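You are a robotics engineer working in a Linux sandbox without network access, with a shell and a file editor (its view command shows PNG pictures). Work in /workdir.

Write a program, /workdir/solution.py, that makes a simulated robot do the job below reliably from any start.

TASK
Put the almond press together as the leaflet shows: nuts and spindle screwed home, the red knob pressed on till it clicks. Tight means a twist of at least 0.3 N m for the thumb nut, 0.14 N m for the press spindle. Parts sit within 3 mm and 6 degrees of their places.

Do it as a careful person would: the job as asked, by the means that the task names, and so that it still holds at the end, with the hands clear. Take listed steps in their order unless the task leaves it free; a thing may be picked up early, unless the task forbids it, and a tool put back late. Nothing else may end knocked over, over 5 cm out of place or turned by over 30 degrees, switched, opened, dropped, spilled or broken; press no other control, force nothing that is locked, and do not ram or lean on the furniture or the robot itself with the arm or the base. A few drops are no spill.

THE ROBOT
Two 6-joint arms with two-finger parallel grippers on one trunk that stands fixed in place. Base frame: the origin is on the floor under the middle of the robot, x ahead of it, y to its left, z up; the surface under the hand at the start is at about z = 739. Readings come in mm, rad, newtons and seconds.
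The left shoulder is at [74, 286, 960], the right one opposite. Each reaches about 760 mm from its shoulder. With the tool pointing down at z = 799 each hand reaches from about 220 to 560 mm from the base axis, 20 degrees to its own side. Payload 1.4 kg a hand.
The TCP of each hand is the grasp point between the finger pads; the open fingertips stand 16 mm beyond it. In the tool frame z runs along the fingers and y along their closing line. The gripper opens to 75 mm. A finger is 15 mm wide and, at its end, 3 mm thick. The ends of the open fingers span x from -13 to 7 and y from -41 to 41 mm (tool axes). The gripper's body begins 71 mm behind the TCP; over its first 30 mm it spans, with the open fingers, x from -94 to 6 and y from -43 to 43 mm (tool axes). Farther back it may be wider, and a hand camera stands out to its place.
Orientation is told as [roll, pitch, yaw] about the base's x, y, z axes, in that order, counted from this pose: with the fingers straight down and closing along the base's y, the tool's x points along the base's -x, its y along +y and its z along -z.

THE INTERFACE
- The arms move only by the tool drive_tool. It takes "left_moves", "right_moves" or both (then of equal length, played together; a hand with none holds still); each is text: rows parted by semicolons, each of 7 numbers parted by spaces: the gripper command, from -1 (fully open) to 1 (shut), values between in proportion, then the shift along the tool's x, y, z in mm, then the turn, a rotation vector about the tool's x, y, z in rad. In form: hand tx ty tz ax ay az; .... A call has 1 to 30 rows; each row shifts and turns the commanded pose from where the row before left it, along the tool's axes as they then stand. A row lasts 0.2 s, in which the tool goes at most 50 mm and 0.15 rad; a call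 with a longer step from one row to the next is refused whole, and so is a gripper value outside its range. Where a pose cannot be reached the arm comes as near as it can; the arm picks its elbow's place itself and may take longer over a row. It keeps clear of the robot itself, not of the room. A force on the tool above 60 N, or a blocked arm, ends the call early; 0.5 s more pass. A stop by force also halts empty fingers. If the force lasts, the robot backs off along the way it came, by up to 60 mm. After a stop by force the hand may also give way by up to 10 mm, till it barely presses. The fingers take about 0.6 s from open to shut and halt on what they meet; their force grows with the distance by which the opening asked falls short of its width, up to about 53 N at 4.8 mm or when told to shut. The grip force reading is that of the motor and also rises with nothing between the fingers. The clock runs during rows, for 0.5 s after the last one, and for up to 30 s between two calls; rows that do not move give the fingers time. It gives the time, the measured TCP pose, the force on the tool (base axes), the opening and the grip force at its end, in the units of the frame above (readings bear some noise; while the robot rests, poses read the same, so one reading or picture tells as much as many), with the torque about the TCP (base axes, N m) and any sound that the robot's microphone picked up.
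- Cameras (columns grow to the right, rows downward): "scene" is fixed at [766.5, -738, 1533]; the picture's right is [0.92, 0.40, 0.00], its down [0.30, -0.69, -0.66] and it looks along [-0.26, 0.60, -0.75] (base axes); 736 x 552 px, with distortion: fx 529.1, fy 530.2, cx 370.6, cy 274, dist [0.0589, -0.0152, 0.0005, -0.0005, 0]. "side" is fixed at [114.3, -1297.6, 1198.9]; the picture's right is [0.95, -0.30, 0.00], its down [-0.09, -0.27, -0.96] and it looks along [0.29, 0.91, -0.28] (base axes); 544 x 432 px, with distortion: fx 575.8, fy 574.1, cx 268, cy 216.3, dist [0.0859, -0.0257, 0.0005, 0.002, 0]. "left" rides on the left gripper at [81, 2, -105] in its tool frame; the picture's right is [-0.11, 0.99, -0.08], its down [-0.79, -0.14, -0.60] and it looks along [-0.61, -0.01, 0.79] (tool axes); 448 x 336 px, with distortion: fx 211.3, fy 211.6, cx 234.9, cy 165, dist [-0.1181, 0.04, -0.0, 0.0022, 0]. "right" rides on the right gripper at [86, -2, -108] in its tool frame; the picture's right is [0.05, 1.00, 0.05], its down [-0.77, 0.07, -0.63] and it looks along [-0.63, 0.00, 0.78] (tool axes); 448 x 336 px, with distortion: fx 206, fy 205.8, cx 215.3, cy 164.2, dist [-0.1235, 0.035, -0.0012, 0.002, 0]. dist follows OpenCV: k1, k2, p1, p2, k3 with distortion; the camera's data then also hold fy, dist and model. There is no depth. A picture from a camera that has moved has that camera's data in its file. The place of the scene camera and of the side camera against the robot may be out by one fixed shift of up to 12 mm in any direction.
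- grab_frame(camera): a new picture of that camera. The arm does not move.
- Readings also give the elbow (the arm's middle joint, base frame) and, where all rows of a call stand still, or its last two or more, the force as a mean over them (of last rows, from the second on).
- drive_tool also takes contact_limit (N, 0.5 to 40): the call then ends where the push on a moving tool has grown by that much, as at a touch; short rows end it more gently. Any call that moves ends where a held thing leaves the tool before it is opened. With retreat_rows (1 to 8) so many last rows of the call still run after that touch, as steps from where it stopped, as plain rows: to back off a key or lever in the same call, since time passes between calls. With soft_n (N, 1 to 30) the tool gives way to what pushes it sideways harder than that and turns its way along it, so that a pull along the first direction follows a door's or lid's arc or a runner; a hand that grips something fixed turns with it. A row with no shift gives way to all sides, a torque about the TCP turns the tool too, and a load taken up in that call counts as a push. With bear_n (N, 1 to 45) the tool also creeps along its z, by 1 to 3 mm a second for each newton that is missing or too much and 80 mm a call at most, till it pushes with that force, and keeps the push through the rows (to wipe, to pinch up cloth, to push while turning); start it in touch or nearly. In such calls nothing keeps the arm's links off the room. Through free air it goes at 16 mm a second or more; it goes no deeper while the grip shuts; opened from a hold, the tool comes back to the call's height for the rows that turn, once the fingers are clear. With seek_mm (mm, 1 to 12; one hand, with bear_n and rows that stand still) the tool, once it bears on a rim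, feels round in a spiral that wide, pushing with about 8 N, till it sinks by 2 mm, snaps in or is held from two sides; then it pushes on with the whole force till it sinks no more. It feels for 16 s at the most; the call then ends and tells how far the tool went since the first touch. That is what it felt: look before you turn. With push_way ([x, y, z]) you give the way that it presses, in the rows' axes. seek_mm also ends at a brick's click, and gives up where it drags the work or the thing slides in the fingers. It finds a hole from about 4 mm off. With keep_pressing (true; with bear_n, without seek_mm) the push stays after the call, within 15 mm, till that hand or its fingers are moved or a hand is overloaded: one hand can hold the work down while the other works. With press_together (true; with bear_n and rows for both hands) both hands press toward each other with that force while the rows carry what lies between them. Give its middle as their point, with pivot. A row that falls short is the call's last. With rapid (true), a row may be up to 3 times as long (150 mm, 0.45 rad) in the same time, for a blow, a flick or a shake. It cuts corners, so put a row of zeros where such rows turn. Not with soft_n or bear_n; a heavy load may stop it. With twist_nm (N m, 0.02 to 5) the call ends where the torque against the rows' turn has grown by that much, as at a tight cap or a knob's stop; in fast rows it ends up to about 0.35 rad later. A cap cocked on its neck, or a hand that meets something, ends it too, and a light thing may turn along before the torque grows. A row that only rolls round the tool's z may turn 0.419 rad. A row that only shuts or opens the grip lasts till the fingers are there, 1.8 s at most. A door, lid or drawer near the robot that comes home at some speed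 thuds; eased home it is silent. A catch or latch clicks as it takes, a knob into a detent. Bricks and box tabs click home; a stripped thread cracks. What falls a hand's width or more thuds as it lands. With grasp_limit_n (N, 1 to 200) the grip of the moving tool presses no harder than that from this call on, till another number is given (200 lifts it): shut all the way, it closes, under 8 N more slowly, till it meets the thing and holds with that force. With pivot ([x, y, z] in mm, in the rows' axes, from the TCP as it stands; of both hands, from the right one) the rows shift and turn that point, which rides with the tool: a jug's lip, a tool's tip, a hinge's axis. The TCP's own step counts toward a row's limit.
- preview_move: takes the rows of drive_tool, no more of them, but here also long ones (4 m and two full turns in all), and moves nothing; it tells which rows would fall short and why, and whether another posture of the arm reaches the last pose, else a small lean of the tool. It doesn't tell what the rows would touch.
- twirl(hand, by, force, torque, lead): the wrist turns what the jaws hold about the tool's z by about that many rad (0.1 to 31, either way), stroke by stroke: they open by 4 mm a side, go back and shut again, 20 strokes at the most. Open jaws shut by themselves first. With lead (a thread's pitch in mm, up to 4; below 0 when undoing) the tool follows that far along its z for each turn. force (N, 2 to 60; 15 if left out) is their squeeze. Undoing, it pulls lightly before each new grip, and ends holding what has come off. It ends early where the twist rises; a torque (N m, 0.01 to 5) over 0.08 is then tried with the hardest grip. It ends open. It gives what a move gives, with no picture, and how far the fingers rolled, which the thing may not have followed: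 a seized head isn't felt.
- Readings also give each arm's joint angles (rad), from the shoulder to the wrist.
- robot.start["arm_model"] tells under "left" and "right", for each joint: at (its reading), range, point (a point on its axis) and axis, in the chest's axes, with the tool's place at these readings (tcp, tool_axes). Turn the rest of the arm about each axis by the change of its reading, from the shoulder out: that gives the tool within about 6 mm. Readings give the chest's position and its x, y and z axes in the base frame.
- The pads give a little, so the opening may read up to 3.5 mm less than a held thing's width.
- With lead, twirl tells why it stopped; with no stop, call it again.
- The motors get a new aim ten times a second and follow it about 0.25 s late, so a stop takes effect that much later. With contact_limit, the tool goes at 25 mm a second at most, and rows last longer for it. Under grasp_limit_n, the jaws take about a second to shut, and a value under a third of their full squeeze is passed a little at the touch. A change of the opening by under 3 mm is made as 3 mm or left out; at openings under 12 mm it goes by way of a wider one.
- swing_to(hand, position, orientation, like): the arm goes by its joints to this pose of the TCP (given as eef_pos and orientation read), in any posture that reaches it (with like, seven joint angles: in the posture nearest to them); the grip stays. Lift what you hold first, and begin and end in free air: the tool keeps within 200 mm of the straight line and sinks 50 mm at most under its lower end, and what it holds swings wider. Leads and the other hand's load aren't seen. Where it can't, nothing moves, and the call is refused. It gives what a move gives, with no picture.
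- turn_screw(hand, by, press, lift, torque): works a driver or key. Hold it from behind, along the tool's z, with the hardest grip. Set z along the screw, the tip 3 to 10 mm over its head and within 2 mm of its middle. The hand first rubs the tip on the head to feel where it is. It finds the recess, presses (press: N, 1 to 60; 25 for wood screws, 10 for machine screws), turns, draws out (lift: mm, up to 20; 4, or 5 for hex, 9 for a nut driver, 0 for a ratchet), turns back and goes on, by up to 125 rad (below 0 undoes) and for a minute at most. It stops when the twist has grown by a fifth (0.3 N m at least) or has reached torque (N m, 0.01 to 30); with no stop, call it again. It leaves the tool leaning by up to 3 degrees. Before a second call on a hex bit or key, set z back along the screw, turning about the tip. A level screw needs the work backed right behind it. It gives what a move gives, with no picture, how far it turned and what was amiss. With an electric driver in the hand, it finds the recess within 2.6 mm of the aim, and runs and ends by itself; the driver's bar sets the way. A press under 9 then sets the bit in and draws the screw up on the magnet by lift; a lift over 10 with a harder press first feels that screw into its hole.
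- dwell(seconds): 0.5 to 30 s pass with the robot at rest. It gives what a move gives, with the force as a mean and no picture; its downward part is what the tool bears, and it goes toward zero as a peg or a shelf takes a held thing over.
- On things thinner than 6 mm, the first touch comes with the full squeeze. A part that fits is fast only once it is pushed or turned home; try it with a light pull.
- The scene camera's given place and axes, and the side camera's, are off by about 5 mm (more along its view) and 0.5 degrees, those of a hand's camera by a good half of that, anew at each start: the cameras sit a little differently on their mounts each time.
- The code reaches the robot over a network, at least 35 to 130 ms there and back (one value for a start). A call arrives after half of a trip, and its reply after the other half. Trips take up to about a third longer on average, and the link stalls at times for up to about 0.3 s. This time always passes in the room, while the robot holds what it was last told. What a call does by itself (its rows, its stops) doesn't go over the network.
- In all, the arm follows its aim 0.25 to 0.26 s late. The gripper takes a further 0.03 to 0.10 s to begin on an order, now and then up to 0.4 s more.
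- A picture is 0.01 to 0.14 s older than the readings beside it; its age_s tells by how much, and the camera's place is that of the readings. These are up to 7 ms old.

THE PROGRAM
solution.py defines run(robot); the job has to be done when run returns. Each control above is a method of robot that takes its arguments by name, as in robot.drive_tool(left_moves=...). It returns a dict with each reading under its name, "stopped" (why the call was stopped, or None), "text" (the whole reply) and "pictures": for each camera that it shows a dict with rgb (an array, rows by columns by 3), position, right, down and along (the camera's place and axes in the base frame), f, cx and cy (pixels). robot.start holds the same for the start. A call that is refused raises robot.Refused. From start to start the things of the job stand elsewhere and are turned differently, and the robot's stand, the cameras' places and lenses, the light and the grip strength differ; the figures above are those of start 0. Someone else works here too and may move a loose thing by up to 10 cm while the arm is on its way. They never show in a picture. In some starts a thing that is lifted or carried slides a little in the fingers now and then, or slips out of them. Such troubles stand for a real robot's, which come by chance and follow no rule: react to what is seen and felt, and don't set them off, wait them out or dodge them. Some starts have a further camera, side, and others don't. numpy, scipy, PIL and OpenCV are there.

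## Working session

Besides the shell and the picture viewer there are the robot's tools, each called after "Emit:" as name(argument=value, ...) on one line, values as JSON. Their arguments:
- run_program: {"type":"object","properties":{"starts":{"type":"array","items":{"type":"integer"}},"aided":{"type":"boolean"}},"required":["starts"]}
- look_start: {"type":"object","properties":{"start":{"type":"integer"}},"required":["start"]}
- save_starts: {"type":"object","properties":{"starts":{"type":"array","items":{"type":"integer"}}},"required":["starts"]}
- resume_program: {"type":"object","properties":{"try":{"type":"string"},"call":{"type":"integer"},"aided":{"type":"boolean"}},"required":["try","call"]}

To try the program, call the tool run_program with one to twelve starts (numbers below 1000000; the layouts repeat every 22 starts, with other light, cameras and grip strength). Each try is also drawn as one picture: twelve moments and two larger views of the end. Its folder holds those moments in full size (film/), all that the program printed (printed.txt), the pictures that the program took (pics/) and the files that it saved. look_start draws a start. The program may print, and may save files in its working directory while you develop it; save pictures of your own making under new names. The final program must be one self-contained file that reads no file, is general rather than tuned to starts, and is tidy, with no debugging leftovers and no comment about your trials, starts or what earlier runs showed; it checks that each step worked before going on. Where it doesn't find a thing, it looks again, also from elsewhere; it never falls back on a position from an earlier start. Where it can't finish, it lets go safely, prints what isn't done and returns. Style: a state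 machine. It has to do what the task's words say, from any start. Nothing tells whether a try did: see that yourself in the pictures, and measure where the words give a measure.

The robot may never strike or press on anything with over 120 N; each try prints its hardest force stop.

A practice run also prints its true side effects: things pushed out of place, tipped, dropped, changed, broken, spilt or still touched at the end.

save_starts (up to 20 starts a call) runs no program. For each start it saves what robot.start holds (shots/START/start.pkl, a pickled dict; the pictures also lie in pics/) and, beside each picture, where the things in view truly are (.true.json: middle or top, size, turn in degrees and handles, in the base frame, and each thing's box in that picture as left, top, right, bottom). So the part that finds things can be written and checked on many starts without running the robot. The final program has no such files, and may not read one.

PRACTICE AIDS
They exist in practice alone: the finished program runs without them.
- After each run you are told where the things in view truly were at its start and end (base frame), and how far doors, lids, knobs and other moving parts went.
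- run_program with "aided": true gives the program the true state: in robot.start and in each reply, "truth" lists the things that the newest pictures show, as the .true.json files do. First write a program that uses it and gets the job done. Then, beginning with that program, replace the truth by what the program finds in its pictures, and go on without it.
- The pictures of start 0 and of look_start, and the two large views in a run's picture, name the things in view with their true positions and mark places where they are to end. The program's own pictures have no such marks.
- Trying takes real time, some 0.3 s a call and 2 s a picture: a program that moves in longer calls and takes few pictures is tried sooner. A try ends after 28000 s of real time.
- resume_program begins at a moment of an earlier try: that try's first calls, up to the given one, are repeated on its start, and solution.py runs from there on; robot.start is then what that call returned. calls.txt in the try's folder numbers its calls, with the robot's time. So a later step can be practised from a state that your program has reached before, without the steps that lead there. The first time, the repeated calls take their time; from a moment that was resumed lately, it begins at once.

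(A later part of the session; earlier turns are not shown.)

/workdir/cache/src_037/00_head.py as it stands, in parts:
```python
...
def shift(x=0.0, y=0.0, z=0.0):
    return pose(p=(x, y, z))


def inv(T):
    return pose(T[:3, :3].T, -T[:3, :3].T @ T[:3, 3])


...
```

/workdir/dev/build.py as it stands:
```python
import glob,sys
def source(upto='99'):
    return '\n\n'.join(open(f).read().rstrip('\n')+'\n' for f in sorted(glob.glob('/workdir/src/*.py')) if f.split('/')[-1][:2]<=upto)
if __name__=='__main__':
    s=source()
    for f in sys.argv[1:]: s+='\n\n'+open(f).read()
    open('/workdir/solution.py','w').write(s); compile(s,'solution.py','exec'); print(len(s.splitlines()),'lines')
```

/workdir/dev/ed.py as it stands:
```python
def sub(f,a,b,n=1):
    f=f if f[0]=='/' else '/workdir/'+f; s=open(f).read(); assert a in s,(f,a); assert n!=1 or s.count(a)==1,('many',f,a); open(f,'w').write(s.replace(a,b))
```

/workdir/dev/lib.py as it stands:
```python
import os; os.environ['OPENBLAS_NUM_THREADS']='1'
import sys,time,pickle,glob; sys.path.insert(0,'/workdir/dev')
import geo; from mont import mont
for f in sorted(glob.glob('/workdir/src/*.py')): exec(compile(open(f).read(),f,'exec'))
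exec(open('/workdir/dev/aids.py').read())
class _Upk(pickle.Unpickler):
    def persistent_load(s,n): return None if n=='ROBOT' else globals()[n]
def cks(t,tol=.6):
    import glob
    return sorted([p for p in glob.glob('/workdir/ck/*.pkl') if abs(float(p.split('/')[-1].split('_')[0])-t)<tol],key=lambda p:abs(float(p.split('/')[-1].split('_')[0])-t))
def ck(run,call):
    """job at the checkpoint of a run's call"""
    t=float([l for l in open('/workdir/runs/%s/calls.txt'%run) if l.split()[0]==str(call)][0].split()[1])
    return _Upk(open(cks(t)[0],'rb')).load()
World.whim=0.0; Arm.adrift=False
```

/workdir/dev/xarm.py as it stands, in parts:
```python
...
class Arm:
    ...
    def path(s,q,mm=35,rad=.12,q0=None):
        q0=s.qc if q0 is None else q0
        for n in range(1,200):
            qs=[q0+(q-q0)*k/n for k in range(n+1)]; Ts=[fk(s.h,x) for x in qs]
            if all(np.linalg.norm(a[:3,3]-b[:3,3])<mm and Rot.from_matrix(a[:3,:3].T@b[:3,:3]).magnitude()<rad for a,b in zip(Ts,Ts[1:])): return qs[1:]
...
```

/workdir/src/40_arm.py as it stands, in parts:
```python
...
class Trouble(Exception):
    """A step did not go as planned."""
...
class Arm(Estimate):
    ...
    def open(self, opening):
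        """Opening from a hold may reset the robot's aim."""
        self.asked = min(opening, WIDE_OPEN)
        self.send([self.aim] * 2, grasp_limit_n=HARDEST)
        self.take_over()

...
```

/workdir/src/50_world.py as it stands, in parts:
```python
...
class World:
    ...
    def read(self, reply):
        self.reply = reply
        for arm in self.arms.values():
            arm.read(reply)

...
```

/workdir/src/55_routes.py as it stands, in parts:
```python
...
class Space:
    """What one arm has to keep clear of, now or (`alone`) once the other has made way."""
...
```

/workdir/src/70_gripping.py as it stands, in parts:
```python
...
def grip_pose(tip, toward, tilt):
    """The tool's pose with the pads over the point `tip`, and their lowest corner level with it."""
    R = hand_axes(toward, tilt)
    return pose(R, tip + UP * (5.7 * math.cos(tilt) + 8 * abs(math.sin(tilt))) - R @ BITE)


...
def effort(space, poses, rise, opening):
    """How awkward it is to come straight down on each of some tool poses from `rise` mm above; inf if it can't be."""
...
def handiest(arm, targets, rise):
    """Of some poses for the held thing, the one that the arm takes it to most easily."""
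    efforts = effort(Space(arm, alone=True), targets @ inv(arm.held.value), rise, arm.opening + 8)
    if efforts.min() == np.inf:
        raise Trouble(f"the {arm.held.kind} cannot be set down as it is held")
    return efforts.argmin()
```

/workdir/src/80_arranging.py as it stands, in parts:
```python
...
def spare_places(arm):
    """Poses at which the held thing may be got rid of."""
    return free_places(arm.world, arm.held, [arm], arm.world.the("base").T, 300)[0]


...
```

```bash
cd /workdir; python3 - <<'E'
import sys; sys.path.insert(0,'dev')
from ed import sub
sub('src/70_gripping.py','''    efforts = effort(Space(arm, alone=True), targets @ inv(arm.held.value), rise, arm.opening + 8)
    if efforts.min() == np.inf:
        raise Trouble(f"the {arm.held.kind} cannot be set down as it is held")
    return efforts.argmin()
''','''    for grace in (0, 3, 6, 9):  # it may sit some mm higher in the jaws than was planned
        tools = shift(z=grace) @ targets @ inv(arm.held.value)
        efforts = effort(Space(arm, alone=True), tools, rise - grace, arm.opening + 8)
        if efforts.min() < np.inf:
            return efforts.argmin()
    raise Trouble(f"the {arm.held.kind} cannot be set down as it is held")
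''')
E
cat src/85_fastening.py; cat dev/s.sh; cat dev/t_plan.py
```

```text
# ---------------------------------------------------------------- screwing and pressing

# For each threaded part: where the pads bite on it, its pitch, its way from the thread's start to home,
# the twist (N m) that counts as tight, and the twist to stop at.
Thread = collections.namedtuple("Thread", "bite pitch travel tight enough")
THREADED = {"nut": Thread(12.5, 1.25, 8.7, 0.3, 0.5), "spindle": Thread(63.5, 3.0, 9.5, 0.14, 0.3)}
STROKE = 1.7


class Screwing:
    """Turns a part down its thread from above, stroke by stroke."""

    def __init__(self, world, thing):
        self.world, self.thing, self.thread = world, thing, THREADED[thing.kind]
        self.arm = min(world.arms.values(), key=lambda arm: abs(arm.reach(thing.at) - 300))
        self.place, self.toward = thing.at, bearing(thing.at - SHOULDER[self.arm.side])
        self.gape, self.stood = HOLDS[thing.kind].width + 20, thing.parent.T
        self.advance = self.thread.pitch * STROKE / PI

    def tool(self, roll, lift=0.0):
        """The tool's pose at a roll of the wrist, as upright as the wrist can bend and still give way."""
        R = hand_axes(self.toward, np.arange(0, 0.3, 0.004), roll)
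        poses = pose(R, self.thing.at + UP * (self.thread.bite * self.world.size + lift) - R @ BITE)
        return poses[((self.arm.solve(poses) - self.arm.value[OFFSET])[:, 3] < JOINT_HIGH[3] - 0.04).argmax()]

    def left(self):
        """How far (mm) the part seems to be from home."""
        return self.thing.at[2] - self.thing.seat.pose(-self.thread.travel)[2, 3]

    def roll(self, end, step=0.125, way=np.zeros(3)):
        start = self.angle()
        shares = np.linspace(0, 1, 2 + int(abs(end - start) / step))[1:]
        poses = [pose(p=share * way) @ self.tool(start + share * (end - start)) for share in shares]
        self.arm.follow(self.arm.through(poses), settle=0, touching=True)

    def angle(self):
        return rotvec(hand_axes(self.toward).T @ self.arm.T[:3, :3])[2]

    def twist(self):
        """The torque against the wrist's turn, with its own friction."""
        return self.world.reply[f"{self.arm.side}_wrist_torque"][2]

    def press_turned(self):
        """How far the whole press has turned along since the jaws were shut."""
        watch_press(self.world, [self.arm.side, "scene"], pushed=2.5)
        return -gap(self.stood, self.thing.parent.T)[5]

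    def shut(self, squeeze):
        self.stood = self.thing.parent.T
        self.arm.shut(squeeze)
        if abs(self.arm.opening - HOLDS[self.thing.kind].width * self.world.size) > 4:
            raise Trouble(f"the jaws missed the {self.thing.kind}")

    def come(self):
        arm = self.arm
        make_way(arm)
        arm.asked = self.gape
        travel(arm, arm.through([self.tool(-STROKE, 25)])[0])
        watch_press(self.world, [arm.side, "scene"])
        arm.move(self.tool(-STROKE), speed=30.0, within=2.0)

    def go_back(self, sunk):
        """Lets go of the part, which should have gone down by so much, and winds the wrist back."""
        self.thing.correct(np.array([0, 0, -sunk, 0, 0, 0]))
        self.thing.loosen(flat(0.1, height=0.3 * self.thread.pitch, tip=0.003))
        self.arm.open(self.gape)
        self.roll(-STROKE)
        watch_press(self.world, [self.arm.side], pushed=2.5)

    def stroke(self):
        """One quick turn of the wrist, with a squeeze so light that the pads slip once the part is home.

        A press that has crept away is drawn back meanwhile.
        """
        back = np.clip(self.place - self.thing.at, -6, 6)
        self.shut(14)
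        with contextlib.suppress(Slip):
            self.roll(STROKE, way=np.array([*back[:2], -self.advance - 0.5]))
        self.go_back(self.advance)

    def tighten(self):
        """Turns in small steps with the hardest grip. Gives the greatest twist that the part has taken."""
        self.roll(0.1 - STROKE, 0.025)
        friction, most, asked, end = np.clip(self.twist(), 0.07, 0.15), 0.0, self.angle(), STROKE
        self.shut(HARDEST)
        with contextlib.suppress(Slip):
            while asked < end and most < self.thread.enough:
                asked += 0.035 if self.twist() - friction > 0.06 or asked < 0.25 - STROKE else 0.12
                self.roll(asked, 0.05)
                most = max(most, self.twist() - friction)
                if most > 0.2:
                    end = asked if self.press_turned() > 0.07 else min(end, asked + 0.65)
            self.arm.relax()
        self.go_back(self.advance * (asked + STROKE) / (2 * STROKE))
        return most


def press_on(world, thing):
    """Presses a part down with the shut fingertips, harder and harder. True once it has clicked."""
    arm = min(world.arms.values(), key=lambda arm: arm.reach(thing.at))

    def tool(height):
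        # At this tilt the push runs through the wrist.
        R = hand_axes(bearing(thing.at - SHOULDER[arm.side]), 0.17)
        return pose(R, thing.point(z=15)[:3, 3] + height * UP - R @ [6, 0, 15])

    make_way(arm)
    arm.asked = 8.0
    travel(arm, arm.through([tool(15)])[0])
    watch_press(world, [arm.side, "scene"])
    arm.move(tool(4), speed=20.0, within=2.0)
    arm.follow(arm.line(tool(-2), 10.0), touching=True)
    for force in range(8, 50, 8):
        if "snap" not in world.heard:
            arm.follow(arm.through([tool(-3)] * 4), wrench=np.array([0, 0, -force, 0, 0, 0]))
    arm.relax()
    withdraw(arm, 25)
    return "snap" in world.heard
#!/bin/bash
# s.sh RUNPREFIX: summary of troubles, tighten values
for d in /workdir/runs/$1*; do echo "## $(basename $d)"; grep "TROUBLE\|> search\|< draw_in\|heard\|Traceback" $d/dev.log | sed -E 's/ +/ /g; s/> recover TROUBLE/!/; s/; the commanded.*//; s/stopped in row [0-9]+ \([a-z ]*\): //' | cut -c1-110 | awk '{k=$0; sub(/^ *[0-9]+ +[0-9]+/,"",k); if(k!=p) print $1 k; p=k}' | head -${2:-16} | tr '\n' '|'; echo; grep "< tighten" $d/dev.log | awk '{printf "T %s left %s; ",$5,$7}'; echo "pecks: $(awk '/== fit/{if(n)printf "%s:%d ",k,n; k=$5; n=0} /< dip/{n++} END{printf "%s:%d",k,n}' $d/dev.log)"; done
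"""Dry run of the planners on the surveyed layouts. SEED=n: also shifts two loose parts as the co-worker might."""
exec(open('/workdir/dev/lib.py').read()); exec(open('/workdir/dev/plot.py').read())
SEED=int(os.environ.get('SEED',0))
def jostle(w,t,rng):
    for _ in range(200):
        T=nudge(t.T,np.array([*rng.uniform(40,100)*heading(rng.uniform(0,7)),0,0,rng.uniform(-.4,.4)])); sk=t.body(T).skin()
        far=min(a.reach(T[:3,3]) for a in w.arms.values())
        if w.top.inside(sk).min()>10 and far<700 and all(o.body().distance(sk).min()>15 for o in w.known() if o is not t): t.put(w.table,T,flat(1)); return
for i in map(int,sys.argv[1:]):
    w=pickle.load(open(f'/workdir/cache/d{i}.pkl','rb'))[0]; t0=time.time(); out=[]; stuck=[]
    w.rng=rng=np.random.default_rng(SEED*1000+i); base=w.the('base'); bad=False
    moved=rng.choice(14,2,replace=False) if SEED else []
    def room():
        for n in range(14):
            site,way=choose_site(w,stuck)
            for t in way:
                r=plan_relay(w,Grips(w,t),site)
                if r: out.append('~%s'%t.kind[:3]); t.put(w.table,r[1],flat(1)); break
            else:
                if way: stuck.extend(way); out.append('STUCK'+str([t.kind for t in way])); continue
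                if norm(site[:3,3]-base.at)==0: return site
                arm,grip,width,rise,end=plan_drag(w,site); out.append('D%s%.0f'%(arm.side[0],width))
                base.put(w.table,nudge(end,rng.normal(0,1,6)*[6,6,0,0,0,.1]*bool(SEED)),flat(1))
        raise Trouble('restless')
    try:
        for k,(kind,host,place,depth) in enumerate(STEPS):
            seat=Seat(w,kind,host,place,depth); t=next(t for t in w.all(kind) if not t.seat); s=''
            if k in moved and kind!='tube' and t.found: jostle(w,t,rng)
            for n in range(10 if t.found else 0):
                site=room()
                g=Grips(w,t); f=g.fitting(seat); p=g.plan(f)
                if p: s+='!%.1f'%p.cost if p.cost>4 else ''; break
                if f.min()==np.inf: raise Trouble('NOFIT '+kind)
                r=plan_relay(w,g,site,seat)
                h=None if g.plan() else hindrance(w,t)
                if h: r=plan_relay(w,Grips(w,h),site)
                if not r:
                    p=best_pull(w,g); s+='R'; t.put(w.table,p.outcome,flat(1)); continue
                s+='~'+h.kind[:3] if h else '>'; (h or t).put(w.table,r[1],flat(1))
            else:
                if t.found: raise Trouble('endless %s %s'%(kind,s))
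            if s: out.append(kind[:3]+s)
            t.put(base,seat.pose(),flat(1)); t.seat=seat; t.found=True
    except (Trouble,ValueError) as e:
        out.append('TROUBLE %s'%e); pickle.dump(w,open(f'/workdir/cache/bad{i}_{SEED}.pkl','wb')); cv2.imwrite(f'/workdir/v/bad{i}_{SEED}.png',topdown(w,[],.4)[...,::-1])
    print(i,SEED,'%.0fs'%(time.time()-t0),base.at[:2].round(),' '.join(out),flush=True)
```

```bash
cd /workdir; for f in runs/0[2-9]*/dev.log; do awk -v f=$(basename $(dirname $f)) '/ == /{st=$4" "$5} /\[drive_tool\].*(left the tool|heard)/{ if (st !~ /screw|draw_base|press/) print f, $1, st, substr($0,index($0,"]")+2,90)}' $f; done; cat > /tmp/t.py <<'E'
exec(open('/workdir/dev/lib.py').read())
job,n,tr=ck('035_start127',453); w=job.world
arm=w.arms['left']; y=arm.held
for tilt in (50,54,56,58,60):
    y.value=inv(grip_pose(np.array([0,0,2.5]),0,np.radians(tilt))); P=spare_places(arm)
    try: print(tilt,len(P),handiest(arm,P,30))
    except Trouble as e: print(tilt,e)
E
python3 /tmp/t.py
```

```text
023_start98 184 fit sieve stopped in row 6 (left hand): the held thing left the tool; the commanded pose is now the 
026_start104 148 pull strainer stopped in row 9 (right hand): the held thing left the tool; the commanded pose is now the
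026_start104 172 pull strainer stopped in row 11 (right hand): the held thing left the tool; the commanded pose is now th
029_start114 821 take spindle stopped in row 9 (right hand): the held thing left the tool; the commanded pose is now the
029_start114 880 put_aside spindle stopped in row 9 (right hand): the held thing left the tool; the commanded pose is now the
029_start118 83 put_aside spindle heard: thud | stopped in row 10 (left hand): the held thing left the tool; the commanded p
029_start118 334 fit pan stopped in row 8 (left hand): the held thing left the tool; the commanded pose is now the 
035_start125 864 fit spindle heard: thud, thud
035_start125 931 take spindle stopped in row 9 (left hand): the held thing left the tool; the commanded pose is now the Traceback (most recent call last):
  File "/tmp/t.py", line 2, in <module>
    job,n,tr=ck('035_start127',453); w=job.world
             ~~^^^^^^^^^^^^^^^^^^^^
  File "<string>", line 14, in ck
IndexError: list index out of range
```

```bash
cd /workdir; sed -i "s/ck('035_start127',453); w=job.world/ck('035_start127',444); w=job.world/; s/y=arm.held/y=w.the('yoke'); y.put(arm,y.T,np.zeros(6)); arm.held=y; arm.opening=31/" /tmp/t.py; python3 /tmp/t.py; awk '$1>=76 && $1<=100' runs/029_start118/dev.log | cut -c1-190; echo; awk '$1>=326 && $1<=350' runs/029_start118/dev.log | cut -c1-190; echo;  awk '$1>=176 && $1<=196' runs/023_start98/dev.log | cut -c1-190
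```

```text
50 300 249
54 300 253
56 the yoke cannot be set down as it is held
58 the yoke cannot be set down as it is held
60 the yoke cannot be set down as it is held
  80   192  < move [-0.1 -0.9 -0.3  0.1  0.1 -0. ]
  81   194 < grasp left miss [ 0.1 -0.9 -0.2] open 25.9 tilt 10 q [-0.6  1.   1.3  0.7  0.1  0.4] F [-1.5  0.1  2.5] M [0.1, 0.07, -0.07]
  82   196 == put_aside spindle (ck 82) cpu 34
  83   199   [drive_tool] heard: thud | stopped in row 10 (left hand): the held thing left the tool; the commanded pose is now the measured one
  84   200 == recover spindle (ck 84) cpu 34
  84   200 > recover TROUBLE the left arm stopped: stopped in row 10 (left hand): the held thing left the tool; the commanded pose is now the measured one
  89   206 == locate spindle (ck 89) cpu 34
  89   206 > search spindle
  93   220  < look_at (True, 'dist 408')
  95   225  < look_at (True, 'dist 405')
  96   225  < weed missing ['spindle'] wrong ['leaflet']
  96   225  < weed missing [] wrong ['leaflet']
  96   225 < search spindle at [305. 227. 736.] lean 81.7 | relerr [ 2.5  2.6 -0.1] tilt 82 yaw -126.0/-47
  96   225 == make_room spindle (ck 95) cpu 36
  96   225 < choose_site (array([350., 160.]), ['spindle'])
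  96   225 == take spindle (ck 95) cpu 40
  98   235  < track ('spindle', 0.9)
  98   235 < still_there (True, 'spindle at [305. 225. 737.] lean 81.7 | relerr [-0.2 -0.9 -0.1] tilt 82 yaw -126.0/-52', 'size 1.007 level 732.1')
  98   235 == make_room spindle (ck 97) cpu 40
  98   235 < choose_site (array([350., 160.]), ['spindle'])
  98   235 == take spindle (ck 97) cpu 44
 100   241  < track ('spindle', 0.83)
 100   241 < still_there (True, 'spindle at [305. 225. 737.] lean 81.7 | relerr [-0.2 -1.3 -0.3] tilt 82 yaw -126.0/-52', 'size 1.007 level 732.1')

 326   665  < track ('pan', 0.87)
 326   665 < still_there (True, 'pan at [284. 704. 732.] lean 0.0 | relerr [-3.   2.2 -0.6] tilt 0 yaw -34.0/-35', 'size 1.010 level 731.5')
 330   673  < move [ 0.2  0.2  0.3  0.  -0.  -0. ]
 331   675 < grasp left miss [0.1 0.1 0.3] open 3.5 tilt 28 q [ 0.9  1.   1.2  0.8 -0.5 -1.2] F [-0.7 -1.   2.1] M [-0.04, 0.04, -0.01]
 332   677 == fit pan (ck 332) cpu 74
 333   677  < track ('base', 0.86)
 333   677 < still_there (True, 'base at [415. 132. 732.] lean 0.0 | relerr [-6.8  0.1 -0.2] tilt 0 yaw 86.0/86', 'size 1.010 level 731.3')
 334   680  [drive_tool] stopped in row 8 (left hand): the held thing left the tool; the commanded pose is now the measured one
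 335   681 == recover pan (ck 335) cpu 74
 335   681 > recover TROUBLE the left arm stopped: stopped in row 8 (left hand): the held thing left the tool; the commanded pose is now the measured one
 340   687 == locate pan (ck 340) cpu 74
 340   687 > search pan
 343   697  < look_at (True, 'dist 401')
 345   703  < look_at (True, 'dist 405')
 346   703  < weed missing ['pan'] wrong ['leaflet']
 346   703  < weed missing [] wrong ['leaflet']
 346   703 < search pan at [292. 707. 731.] lean 0.0 | relerr [-2.9  1.5 -0.8] tilt 0 yaw -34.0/-33
 346   703 == make_room pan (ck 345) cpu 76
 346   703 < choose_site (array([415.3, 132.3]), [])
 346   703 == choose pan (ck 345) cpu 76
 346   703 == take pan (ck 345) cpu 76
 348   709  < track ('pan', 0.88)
 348   709 < still_there (True, 'pan at [292. 707. 731.] lean 0.0 | relerr [-3.   0.8 -0.8] tilt 0 yaw -34.0/-34', 'size 1.011 level 731.3')
 350   714  < move [ 0.2  0.1 -0.6  0.1 -0.1 -0.1]

 178   375  < track ('sieve', 0.97)
 178   375 < still_there (True, 'sieve at [311. 608. 746.] lean 0.0 | relerr [-1.  -0.6 -1. ] tilt 0 yaw 13.0/0', 'size 1.003 level 746.1')
 181   381 < grasp left miss [-0.1  0.1 -0.7] open 8.5 tilt 10 q [ 0.9  0.7  1.7  0.5 -0.  -0. ] F [0.2 1.3 5.3] M [-0.06, 0.15, 0.03]
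 182   383 == fit sieve (ck 182) cpu 69
 183   383  < track ('base', 0.85)
 183   383 < still_there (True, 'base at [349. 132. 747.] lean 0.0 | relerr [-3.8  2.7  1.2] tilt 0 yaw -99.0/-99', 'size 1.003 level 746.1')
 184   387  [drive_tool] stopped in row 6 (left hand): the held thing left the tool; the commanded pose is now the measured one
 185   388 == recover sieve (ck 185) cpu 70
 185   388 > recover TROUBLE the left arm stopped: stopped in row 6 (left hand): the held thing left the tool; the commanded pose is now the measured one
 190   394 == locate sieve (ck 190) cpu 70
 190   394 > search sieve
 193   403  < look_at (True, 'dist 406')
 195   408  < look_at (True, 'dist 411')
 196   408 < search sieve at [311. 610. 746.] lean 0.0 | relerr [-1.4  2.1 -0.9] tilt 0 yaw 15.0/-0
 196   408 == make_room sieve (ck 195) cpu 73
 196   408 < choose_site (array([348.9, 132.5]), [])
 196   408 == choose sieve (ck 195) cpu 73
```

```bash
cd /workdir; python3 dev/build.py dev/x_job.py
```

```text
2840 lines
```

Emit:
run_program(starts=[171,175,176,177,178,179], aided=true)

```text
start 171: the program ran to its end; ended at 2331 s after 1151 calls; force stops 0; side effects: none; picture: runs/051_start171/film.png
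truly, at the start (base frame, mm): press base middle [516.0, 206.0, 843.0], turned -53.0 degrees; catch cup middle [302.0, 232.0, 758.0], turned 150.0 degrees; cup strainer middle [351.0, -60.0, 752.0], turned -147.0 degrees; drip pan middle [413.0, 437.0, 751.0], turned -82.0 degrees; sieve plate middle [514.0, 685.0, 750.0], turned -159.0 degrees; pulp basket middle [369.0, 591.0, 769.0], turned -61.0 degrees; press ram middle [583.0, 453.0, 773.0], turned 42.0 degrees; thrust cap middle [257.0, 451.0, 746.0], turned -14.0 degrees; press yoke middle [738.0, -28.0, 750.0], turned -69.0 degrees; spacer tube middle [569.0, -33.0, 797.0], turned -84.0 degrees; spacer tube middle [586.0, -95.0, 797.0], turned -34.0 degrees; press spindle middle [411.0, -142.0, 751.0], turned -164.0 degrees; press knob middle [514.0, -305.0, 747.0], turned 3.0 degrees; thumb nut middle [346.0, 295.0, 748.0], turned -144.0 degrees; thumb nut middle [407.0, -25.0, 748.0], turned -60.0 degrees
truly, at the end (base frame, mm): press base middle [379.0, 324.0, 843.0], turned -86.0 degrees; catch cup middle [316.0, 319.0, 780.0], turned 174.0 degrees; cup strainer middle [315.0, 319.0, 796.0], turned -132.0 degrees; drip pan middle [394.0, 326.0, 826.0], turned -85.0 degrees; sieve plate middle [413.0, 327.0, 828.0], turned -165.0 degrees; pulp basket middle [413.0, 327.0, 853.0], turned -67.0 degrees; press ram middle [412.0, 327.0, 857.0], turned 37.0 degrees; thrust cap middle [413.0, 326.0, 889.0], turned -101.0 degrees; press yoke middle [414.0, 325.0, 929.0], turned 94.0 degrees; spacer tube middle [420.0, 249.0, 866.0], turned -57.0 degrees; spacer tube middle [409.0, 404.0, 866.0], turned -6.0 degrees; press spindle middle [414.0, 325.0, 940.0], turned -177.0 degrees; press knob middle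 [414.0, 325.0, 978.0], turned 77.0 degrees; thumb nut middle [419.0, 249.0, 941.0], turned 103.0 degrees; thumb nut middle [408.0, 403.0, 941.0], turned -136.0 degrees

start 175: the program ran to its end; ended at 1851 s after 981 calls; force stops 0; side effects: none; picture: runs/051_start175/film.png
truly, at the start (base frame, mm): press base middle [425.0, -206.0, 836.0], turned 87.0 degrees; catch cup middle [276.0, -222.0, 752.0], turned -51.0 degrees; cup strainer middle [305.0, -622.0, 746.0], turned 78.0 degrees; drip pan middle [592.0, 107.0, 745.0], turned 17.0 degrees; sieve plate middle [372.0, -513.0, 743.0], turned -85.0 degrees; pulp basket middle [518.0, -16.0, 763.0], turned 7.0 degrees; press ram middle [325.0, 219.0, 767.0], turned 167.0 degrees; thrust cap middle [438.0, -379.0, 740.0], turned -116.0 degrees; press yoke middle [478.0, -555.0, 743.0], turned 76.0 degrees; spacer tube middle [583.0, -439.0, 790.0], turned 29.0 degrees; spacer tube middle [563.0, -500.0, 790.0], turned -146.0 degrees; press spindle middle [619.0, -210.0, 744.0], turned 133.0 degrees; press knob middle [449.0, 199.0, 741.0], turned -135.0 degrees; thumb nut middle [297.0, 31.0, 741.0], turned 97.0 degrees; thumb nut middle [488.0, -759.0, 741.0], turned -34.0 degrees; spindle holder middle [563.0, -500.0, 748.0], turned -108.0 degrees
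truly, at the end (base frame, mm): press base middle [424.0, -205.0, 836.0], turned 88.0 degrees; catch cup middle [488.0, -207.0, 774.0], turned -112.0 degrees; cup strainer middle [486.0, -207.0, 790.0], turned 136.0 degrees; drip pan middle [411.0, -205.0, 819.0], turned 88.0 degrees; sieve plate middle [390.0, -204.0, 821.0], turned -37.0 degrees; pulp basket middle [390.0, -204.0, 846.0], turned 54.0 degrees; press ram middle [390.0, -203.0, 850.0], turned 144.0 degrees; thrust cap middle [390.0, -204.0, 881.0], turned -78.0 degrees; press yoke middle [391.0, -204.0, 921.0], turned -92.0 degrees; spacer tube middle [393.0, -126.0, 859.0], turned 76.0 degrees; spacer tube middle [388.0, -281.0, 859.0], turned -129.0 degrees; press spindle middle [391.0, -204.0, 932.0], turned -65.0 degrees; press knob middle [391.0, -204.0, 970.0], turned -168.0 degrees; thumb nut middle [393.0, -127.0, 933.0], turned -143.0 degrees; thumb nut middle [387.0, -281.0, 933.0], turned 168.0 degrees

start 176: the program ran to its end; ended at 919 s after 481 calls; force stops 0; side effects: none; picture: runs/051_start176/film.png
truly, at the start (base frame, mm): press base middle [476.0, -94.0, 839.0], turned -166.0 degrees; catch cup middle [309.0, -40.0, 757.0], turned 131.0 degrees; cup strainer middle [254.0, 220.0, 752.0], turned -147.0 degrees; drip pan middle [413.0, 134.0, 751.0], turned -70.0 degrees; sieve plate middle [290.0, 366.0, 749.0], turned 52.0 degrees; pulp basket middle [429.0, 373.0, 768.0], turned -8.0 degrees; press ram middle [589.0, 248.0, 772.0], turned -91.0 degrees; thrust cap middle [690.0, -434.0, 746.0], turned -46.0 degrees; press yoke middle [465.0, -355.0, 749.0], turned -73.0 degrees; spacer tube middle [585.0, -302.0, 794.0], turned -168.0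 degrees; spacer tube middle [590.0, -365.0, 794.0], turned -8.0 degrees; press spindle middle [642.0, -163.0, 750.0], turned -49.0 degrees; press knob middle [372.0, -398.0, 747.0], turned 142.0 degrees; thumb nut middle [377.0, -314.0, 747.0], turned 87.0 degrees; thumb nut middle [576.0, -518.0, 747.0], turned 36.0 degrees; spindle holder middle [590.0, -365.0, 753.0], turned -85.0 degrees
truly, at the end (base frame, mm): press base middle [361.0, -105.0, 839.0], turned -154.0 degrees; catch cup middle [334.0, -52.0, 779.0], turned -174.0 degrees; drip pan middle [368.0, -117.0, 823.0], turned -154.0 degrees; pulp basket middle [377.0, -134.0, 849.0], turned -44.0 degrees; press ram middle [376.0, -134.0, 853.0], turned -134.0 degrees; thrust cap middle [633.0, -429.0, 746.0], turned 119.0 degrees; press yoke middle [465.0, -355.0, 749.0], turned -73.0 degrees; spacer tube middle [585.0, -302.0, 794.0], turned -168.0 degrees; spacer tube middle [589.0, -365.0, 794.0], turned -9.0 degrees; press spindle middle [642.0, -163.0, 750.0], turned -50.0 degrees; press knob middle [372.0, -398.0, 747.0], turned 142.0 degrees; thumb nut middle [377.0, -314.0, 747.0], turned 87.0 degrees; thumb nut middle [576.0, -518.0, 747.0], turned 36.0 degrees
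Not fitted: cap, tube, tube, yoke, nut, nut, spindle, knob. Last trouble: the cap is out of reach.

start 177: the program ran to its end; ended at 1799 s after 898 calls; force stops 0; side effects: none; picture: runs/051_start177/film.png
truly, at the start (base frame, mm): press base middle [517.0, -262.0, 846.0], turned 79.0 degrees; catch cup middle [276.0, -217.0, 764.0], turned -13.0 degrees; cup strainer middle [500.0, 150.0, 758.0], turned -10.0 degrees; drip pan middle [450.0, -29.0, 757.0], turned -118.0 degrees; sieve plate middle [582.0, 246.0, 755.0], turned 28.0 degrees; pulp basket middle [659.0, -68.0, 774.0], turned 49.0 degrees; press ram middle [572.0, 74.0, 778.0], turned -34.0 degrees; thrust cap middle [382.0, -457.0, 752.0], turned 163.0 degrees; press yoke middle [225.0, -721.0, 755.0], turned -170.0 degrees; spacer tube middle [577.0, -457.0, 801.0], turned 170.0 degrees; spacer tube middle [571.0, -520.0, 801.0], turned -178.0 degrees; press spindle middle [362.0, -618.0, 756.0], turned 0.0 degrees; press knob middle [314.0, -98.0, 753.0], turned -28.0 degrees; thumb nut middle [248.0, -322.0, 753.0], turned -81.0 degrees; thumb nut middle [413.0, -633.0, 753.0], turned 179.0 degrees
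truly, at the end (base frame, mm): press base middle [417.0, -269.0, 846.0], turned 79.0 degrees; catch cup middle [476.0, -281.0, 785.0], turned -134.0 degrees; cup strainer middle [476.0, -281.0, 800.0], turned -61.0 degrees; drip pan middle [404.0, -266.0, 829.0], turned 80.0 degrees; sieve plate middle [384.0, -262.0, 832.0], turned -4.0 degrees; pulp basket middle [384.0, -263.0, 855.0], turned 51.0 degrees; press ram middle [383.0, -262.0, 859.0], turned -65.0 degrees; thrust cap middle [383.0, -263.0, 890.0], turned -158.0 degrees; press yoke middle [383.0, -262.0, 929.0], turned -101.0 degrees; spacer tube middle [370.0, -336.0, 868.0], turned 174.0 degrees; spacer tube middle [399.0, -188.0, 868.0], turned -136.0 degrees; press spindle middle [383.0, -262.0, 940.0], turned -168.0 degrees; press knob middle [383.0, -262.0, 978.0], turned -99.0 degrees; thumb nut middle [398.0, -188.0, 941.0], turned -46.0 degrees; thumb nut middle [369.0, -337.0, 941.0], turned -91.0 degrees; spindle holder middle [571.0, -520.0, 760.0], turned -96.0 degrees

start 178: the program ran to its end; ended at 1755 s after 924 calls; force stops 0; side effects: none; picture: runs/051_start178/film.png
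truly, at the start (base frame, mm): press base middle [475.0, -108.0, 839.0], turned 172.0 degrees; catch cup middle [389.0, 57.0, 761.0], turned 80.0 degrees; cup strainer middle [420.0, -354.0, 755.0], turned 169.0 degrees; drip pan middle [568.0, 121.0, 754.0], turned -88.0 degrees; sieve plate middle [530.0, -548.0, 753.0], turned -9.0 degrees; pulp basket middle [519.0, 394.0, 771.0], turned -90.0 degrees; press ram middle [434.0, 264.0, 774.0], turned -9.0 degrees; thrust cap middle [404.0, -435.0, 749.0], turned -39.0 degrees; press yoke middle [505.0, -384.0, 753.0], turned -89.0 degrees; spacer tube middle [567.0, -352.0, 796.0], turned -137.0 degrees; spacer tube middle [572.0, -412.0, 796.0], turned -29.0 degrees; press spindle middle [657.0, -292.0, 753.0], turned 155.0 degrees; press knob middle [343.0, -477.0, 750.0], turned 59.0 degrees; thumb nut middle [308.0, 344.0, 751.0], turned -178.0 degrees; thumb nut middle [363.0, 133.0, 751.0], turned -94.0 degrees; spindle holder middle [572.0, -412.0, 757.0], turned -85.0 degrees
truly, at the end (base frame, mm): press base middle [364.0, -110.0, 839.0], turned -167.0 degrees; catch cup middle [351.0, -52.0, 781.0], turned 132.0 degrees; cup strainer middle [352.0, -53.0, 796.0], turned -117.0 degrees; drip pan middle [366.0, -123.0, 824.0], turned -167.0 degrees; pulp basket middle [371.0, -141.0, 849.0], turned -126.0 degrees; press ram middle [372.0, -141.0, 852.0], turned -66.0 degrees; thrust cap middle [371.0, -141.0, 882.0], turned -16.0 degrees; press yoke middle [371.0, -142.0, 920.0], turned 13.0 degrees; spacer tube middle [301.0, -158.0, 861.0], turned -99.0 degrees; spacer tube middle [441.0, -125.0, 861.0], turned -9.0 degrees; press spindle middle [371.0, -143.0, 930.0], turned 9.0 degrees;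 press knob middle [371.0, -143.0, 966.0], turned 112.0 degrees; thumb nut middle [442.0, -125.0, 931.0], turned -41.0 degrees; thumb nut middle [301.0, -158.0, 931.0], turned 140.0 degrees; spindle holder middle [572.0, -412.0, 757.0], turned -85.0 degrees

start 179: the program ran to its end; ended at 2718 s after 1368 calls; force stops 0; side effects: none; picture: runs/051_start179/film.png
truly, at the start (base frame, mm): press base middle [553.0, -73.0, 845.0], turned -110.0 degrees; catch cup middle [381.0, -169.0, 766.0], turned -98.0 degrees; cup strainer middle [326.0, -81.0, 760.0], turned -78.0 degrees; drip pan middle [467.0, 136.0, 759.0], turned 99.0 degrees; sieve plate middle [411.0, -385.0, 758.0], turned 162.0 degrees; pulp basket middle [618.0, 158.0, 776.0], turned 115.0 degrees; press ram middle [502.0, 267.0, 780.0], turned -46.0 degrees; thrust cap middle [308.0, -347.0, 755.0], turned -19.0 degrees; press yoke middle [676.0, -281.0, 758.0], turned -97.0 degrees; spacer tube middle [530.0, -224.0, 802.0], turned -154.0 degrees; spacer tube middle [516.0, -283.0, 802.0], turned 45.0 degrees; press spindle middle [292.0, -298.0, 759.0], turned 129.0 degrees; press knob middle [443.0, 442.0, 756.0], turned 80.0 degrees; thumb nut middle [383.0, -9.0, 756.0], turned 142.0 degrees; thumb nut middle [289.0, -199.0, 756.0], turned -12.0 degrees; spindle holder middle [516.0, -283.0, 762.0], turned -103.0 degrees
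truly, at the end (base frame, mm): press base middle [374.0, 137.0, 845.0], turned -130.0 degrees; catch cup middle [330.0, 174.0, 786.0], turned -98.0 degrees; cup strainer middle [331.0, 173.0, 801.0], turned -46.0 degrees; drip pan middle [385.0, 129.0, 829.0], turned -130.0 degrees; sieve plate middle [399.0, 117.0, 831.0], turned -158.0 degrees; pulp basket middle [398.0, 117.0, 854.0], turned 138.0 degrees; press ram middle [399.0, 116.0, 858.0], turned -75.0 degrees; thrust cap middle [399.0, 117.0, 888.0], turned 92.0 degrees; press yoke middle [399.0, 118.0, 926.0], turned -130.0 degrees; spacer tube middle [353.0, 61.0, 867.0], turned -110.0 degrees; spacer tube middle [446.0, 173.0, 867.0], turned 97.0 degrees; press spindle middle [399.0, 118.0, 936.0], turned 174.0 degrees; press knob middle [399.0, 118.0, 972.0], turned 31.0 degrees; thumb nut middle [353.0, 61.0, 937.0], turned -51.0 degrees; thumb nut middle [445.0, 173.0, 937.0], turned -162.0 degrees; spindle holder middle [516.0, -283.0, 762.0], turned -103.0 degrees
```

```bash
cd /workdir; python3 dev/build.py; dev/s.sh 051 10; grep -n "cap" runs/051_start176/dev.log | head -5; awk '$1>=345' runs/051_start176/dev.log | grep -v "choose_site\|make_room" | cut -c1-170 | head -60
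```

```text
2745 lines
## 051_start171
54 > search pan|530 > search yoke|537 < draw_in want [648.1 12.7]|546 > search yoke|553 < draw_in want [633. 49.9]|562 > search yoke|569 < draw_in want [638.3 51.5]|944 > search spindle|1136 [drive_tool] heard: snap|
T 0.57 left 0.8; T 0.51 left 0.2; T 0.32 left -1.4; pecks: cup:1 strainer:1 pan:1 sieve:1 basket:1 ram:1 cap:1 tube:1 tube:1 yoke:1 nut:1 nut:1 spindle:1 knob:1
## 051_start175
256 > search ram|967 [drive_tool] heard: snap|
T 0.56 left 1.1; T 0.52 left 0.2; T 0.04 left 0.2; T 0.54 left -1.5; pecks: cup:1 strainer:1 pan:2 sieve:1 basket:1 ram:1 cap:1 tube:1 tube:1 yoke:1 nut:1 nut:1 spindle:1 knob:1
## 051_start176
115 > search strainer|337 ! the jaws shut to 0.0 mm, not to 31|342 > search cap|349 ! the cap is out of reach|351 > search cap|357 ! the cap is out of reach|359 > search cap|365 ! the cap is out of reach|367 > search cap|373 ! the cap is out of reach|
pecks: cup:1 strainer:1 pan:1 sieve:1 basket:1 ram:2
## 051_start177
884 [drive_tool] heard: snap|
T 0.54 left 0.4; T 0.61 left -0.1; T 0.33 left -0.8; pecks: cup:1 strainer:1 pan:3 sieve:2 basket:1 ram:1 cap:1 tube:1 tube:1 yoke:1 nut:1 nut:1 spindle:1 knob:1
## 051_start178
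104 > search strainer|910 [drive_tool] heard: snap|
T 0.58 left 0.6; T 0.54 left -0.4; T 0.35 left 0.1; pecks: cup:1 strainer:1 pan:1 sieve:1 basket:1 ram:1 cap:1 tube:1 tube:1 yoke:1 nut:1 nut:1 spindle:1 knob:1
## 051_start179
93 ! the left arm stopped: the held thing left the tool|97 > search base|545 > search yoke|551 < draw_in want [ 607.6 -307.6]|560 > search yoke|566 < draw_in want [ 620.5 -242.9]|575 > search yoke|581 < draw_in want [ 603.3 -326.8]|589 > search yoke|595 < draw_in want [ 606.5 -275.6]|
T 0.52 left 0.2; T 0.50 left 0.6; T 0.50 left -0.7; pecks: cup:1 strainer:1 pan:1 sieve:1 basket:1 ram:1 cap:4 tube:1 tube:1 yoke:2 nut:1 nut:1 spindle:1 knob:1
2:  35    62  < weed missing ['leaflet', 'holder', 'tube', 'tube', 'ram', 'cap', 'sieve', 'basket', 'cup', 'spindle'] wrong []
247: 324   588 == take cap (ck 321) cpu 60
248: 330   606  < track ('cap', 0.95)
249: 330   606 < still_there (True, 'cap at [ 689. -439.  739.] lean 0.0 | relerr [-1.6  0.3 -1.1] tilt 0 yaw -46.0/0', 'size 1.001 level 739.4')
251: 337   619 == recover cap (ck 337) cpu 60
 346   638  < look_at (True, 'dist 401')
 348   641  < look_at (True, 'dist 422')
 349   641  < weed missing ['cap'] wrong []
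 349   641  < weed missing [] wrong []
 349   641 < search cap at [ 632. -434.  739.] lean 0.0 | relerr [-1.3 -0.5 -0.9] tilt 0 yaw 119.0/-0
 349   641 == choose cap (ck 348) cpu 62
 349   641 == recover cap (ck 348) cpu 63
 349   641 > recover TROUBLE the cap is out of reach
 351   645 == locate cap (ck 351) cpu 63
 351   645 > search cap
 354   655  < look_at (True, 'dist 415')
 356   659  < look_at (True, 'dist 465')
 357   659  < weed missing ['cap'] wrong []
 357   659  < weed missing [] wrong []
 357   659 < search cap at [ 633. -434.  739.] lean 0.0 | relerr [-0.5 -0.8 -1.1] tilt 0 yaw 119.0/-0
 357   659 == choose cap (ck 356) cpu 64
 357   659 == recover cap (ck 356) cpu 65
 357   659 > recover TROUBLE the cap is out of reach
 359   662 == locate cap (ck 359) cpu 65
 359   662 > search cap
 362   673  < look_at (True, 'dist 402')
 364   677  < look_at (True, 'dist 400')
 365   677  < weed missing ['cap'] wrong []
 365   677  < weed missing [] wrong []
 365   677 < search cap at [ 633. -434.  739.] lean 0.0 | relerr [-0.7 -0.9 -1.1] tilt 0 yaw 119.0/-0
 365   677 == choose cap (ck 364) cpu 66
 365   677 == recover cap (ck 364) cpu 67
 365   677 > recover TROUBLE the cap is out of reach
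 367   680 == locate cap (ck 367) cpu 67
 367   680 > search cap
 370   690  < look_at (True, 'dist 403')
 372   694  < look_at (True, 'dist 402')
 373   694  < weed missing ['cap'] wrong []
 373   694  < weed missing [] wrong []
 373   694 < search cap at [ 633. -434.  739.] lean 0.0 | relerr [-0.7 -0.7 -1.2] tilt 0 yaw 119.0/-0
 373   694 == choose cap (ck 372) cpu 68
 373   694 == recover cap (ck 372) cpu 69
 373   694 > recover TROUBLE the cap is out of reach
 375   697 == locate cap (ck 375) cpu 69
 375   697 > search cap
 378   707  < look_at (True, 'dist 403')
 380   711  < look_at (True, 'dist 433')
 381   711  < weed missing ['cap'] wrong []
 381   711  < weed missing [] wrong []
 381   711 < search cap at [ 633. -434.  740.] lean 0.0 | relerr [-0.8 -0.2 -1.4] tilt 0 yaw 119.0/0
 381   711 == choose cap (ck 380) cpu 70
 381   711 == recover cap (ck 380) cpu 71
 381   711 > recover TROUBLE the cap is out of reach
 383   715 == locate cap (ck 383) cpu 71
 383   715 > search cap
 386   725  < look_at (True, 'dist 409')
 388   729  < look_at (True, 'dist 430')
 389   729  < weed missing ['cap'] wrong []
 389   729  < weed missing [] wrong []
 389   729 < search cap at [ 633. -434.  740.] lean 0.0 | relerr [-0.9 -0.1 -1.5] tilt 0 yaw 119.0/0
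 389   729 == choose cap (ck 388) cpu 73
 389   729 == recover cap (ck 388) cpu 73
 389   729 > recover TROUBLE the cap is out of reach
 391   732 == locate cap (ck 391) cpu 73
 391   732 > search cap
```

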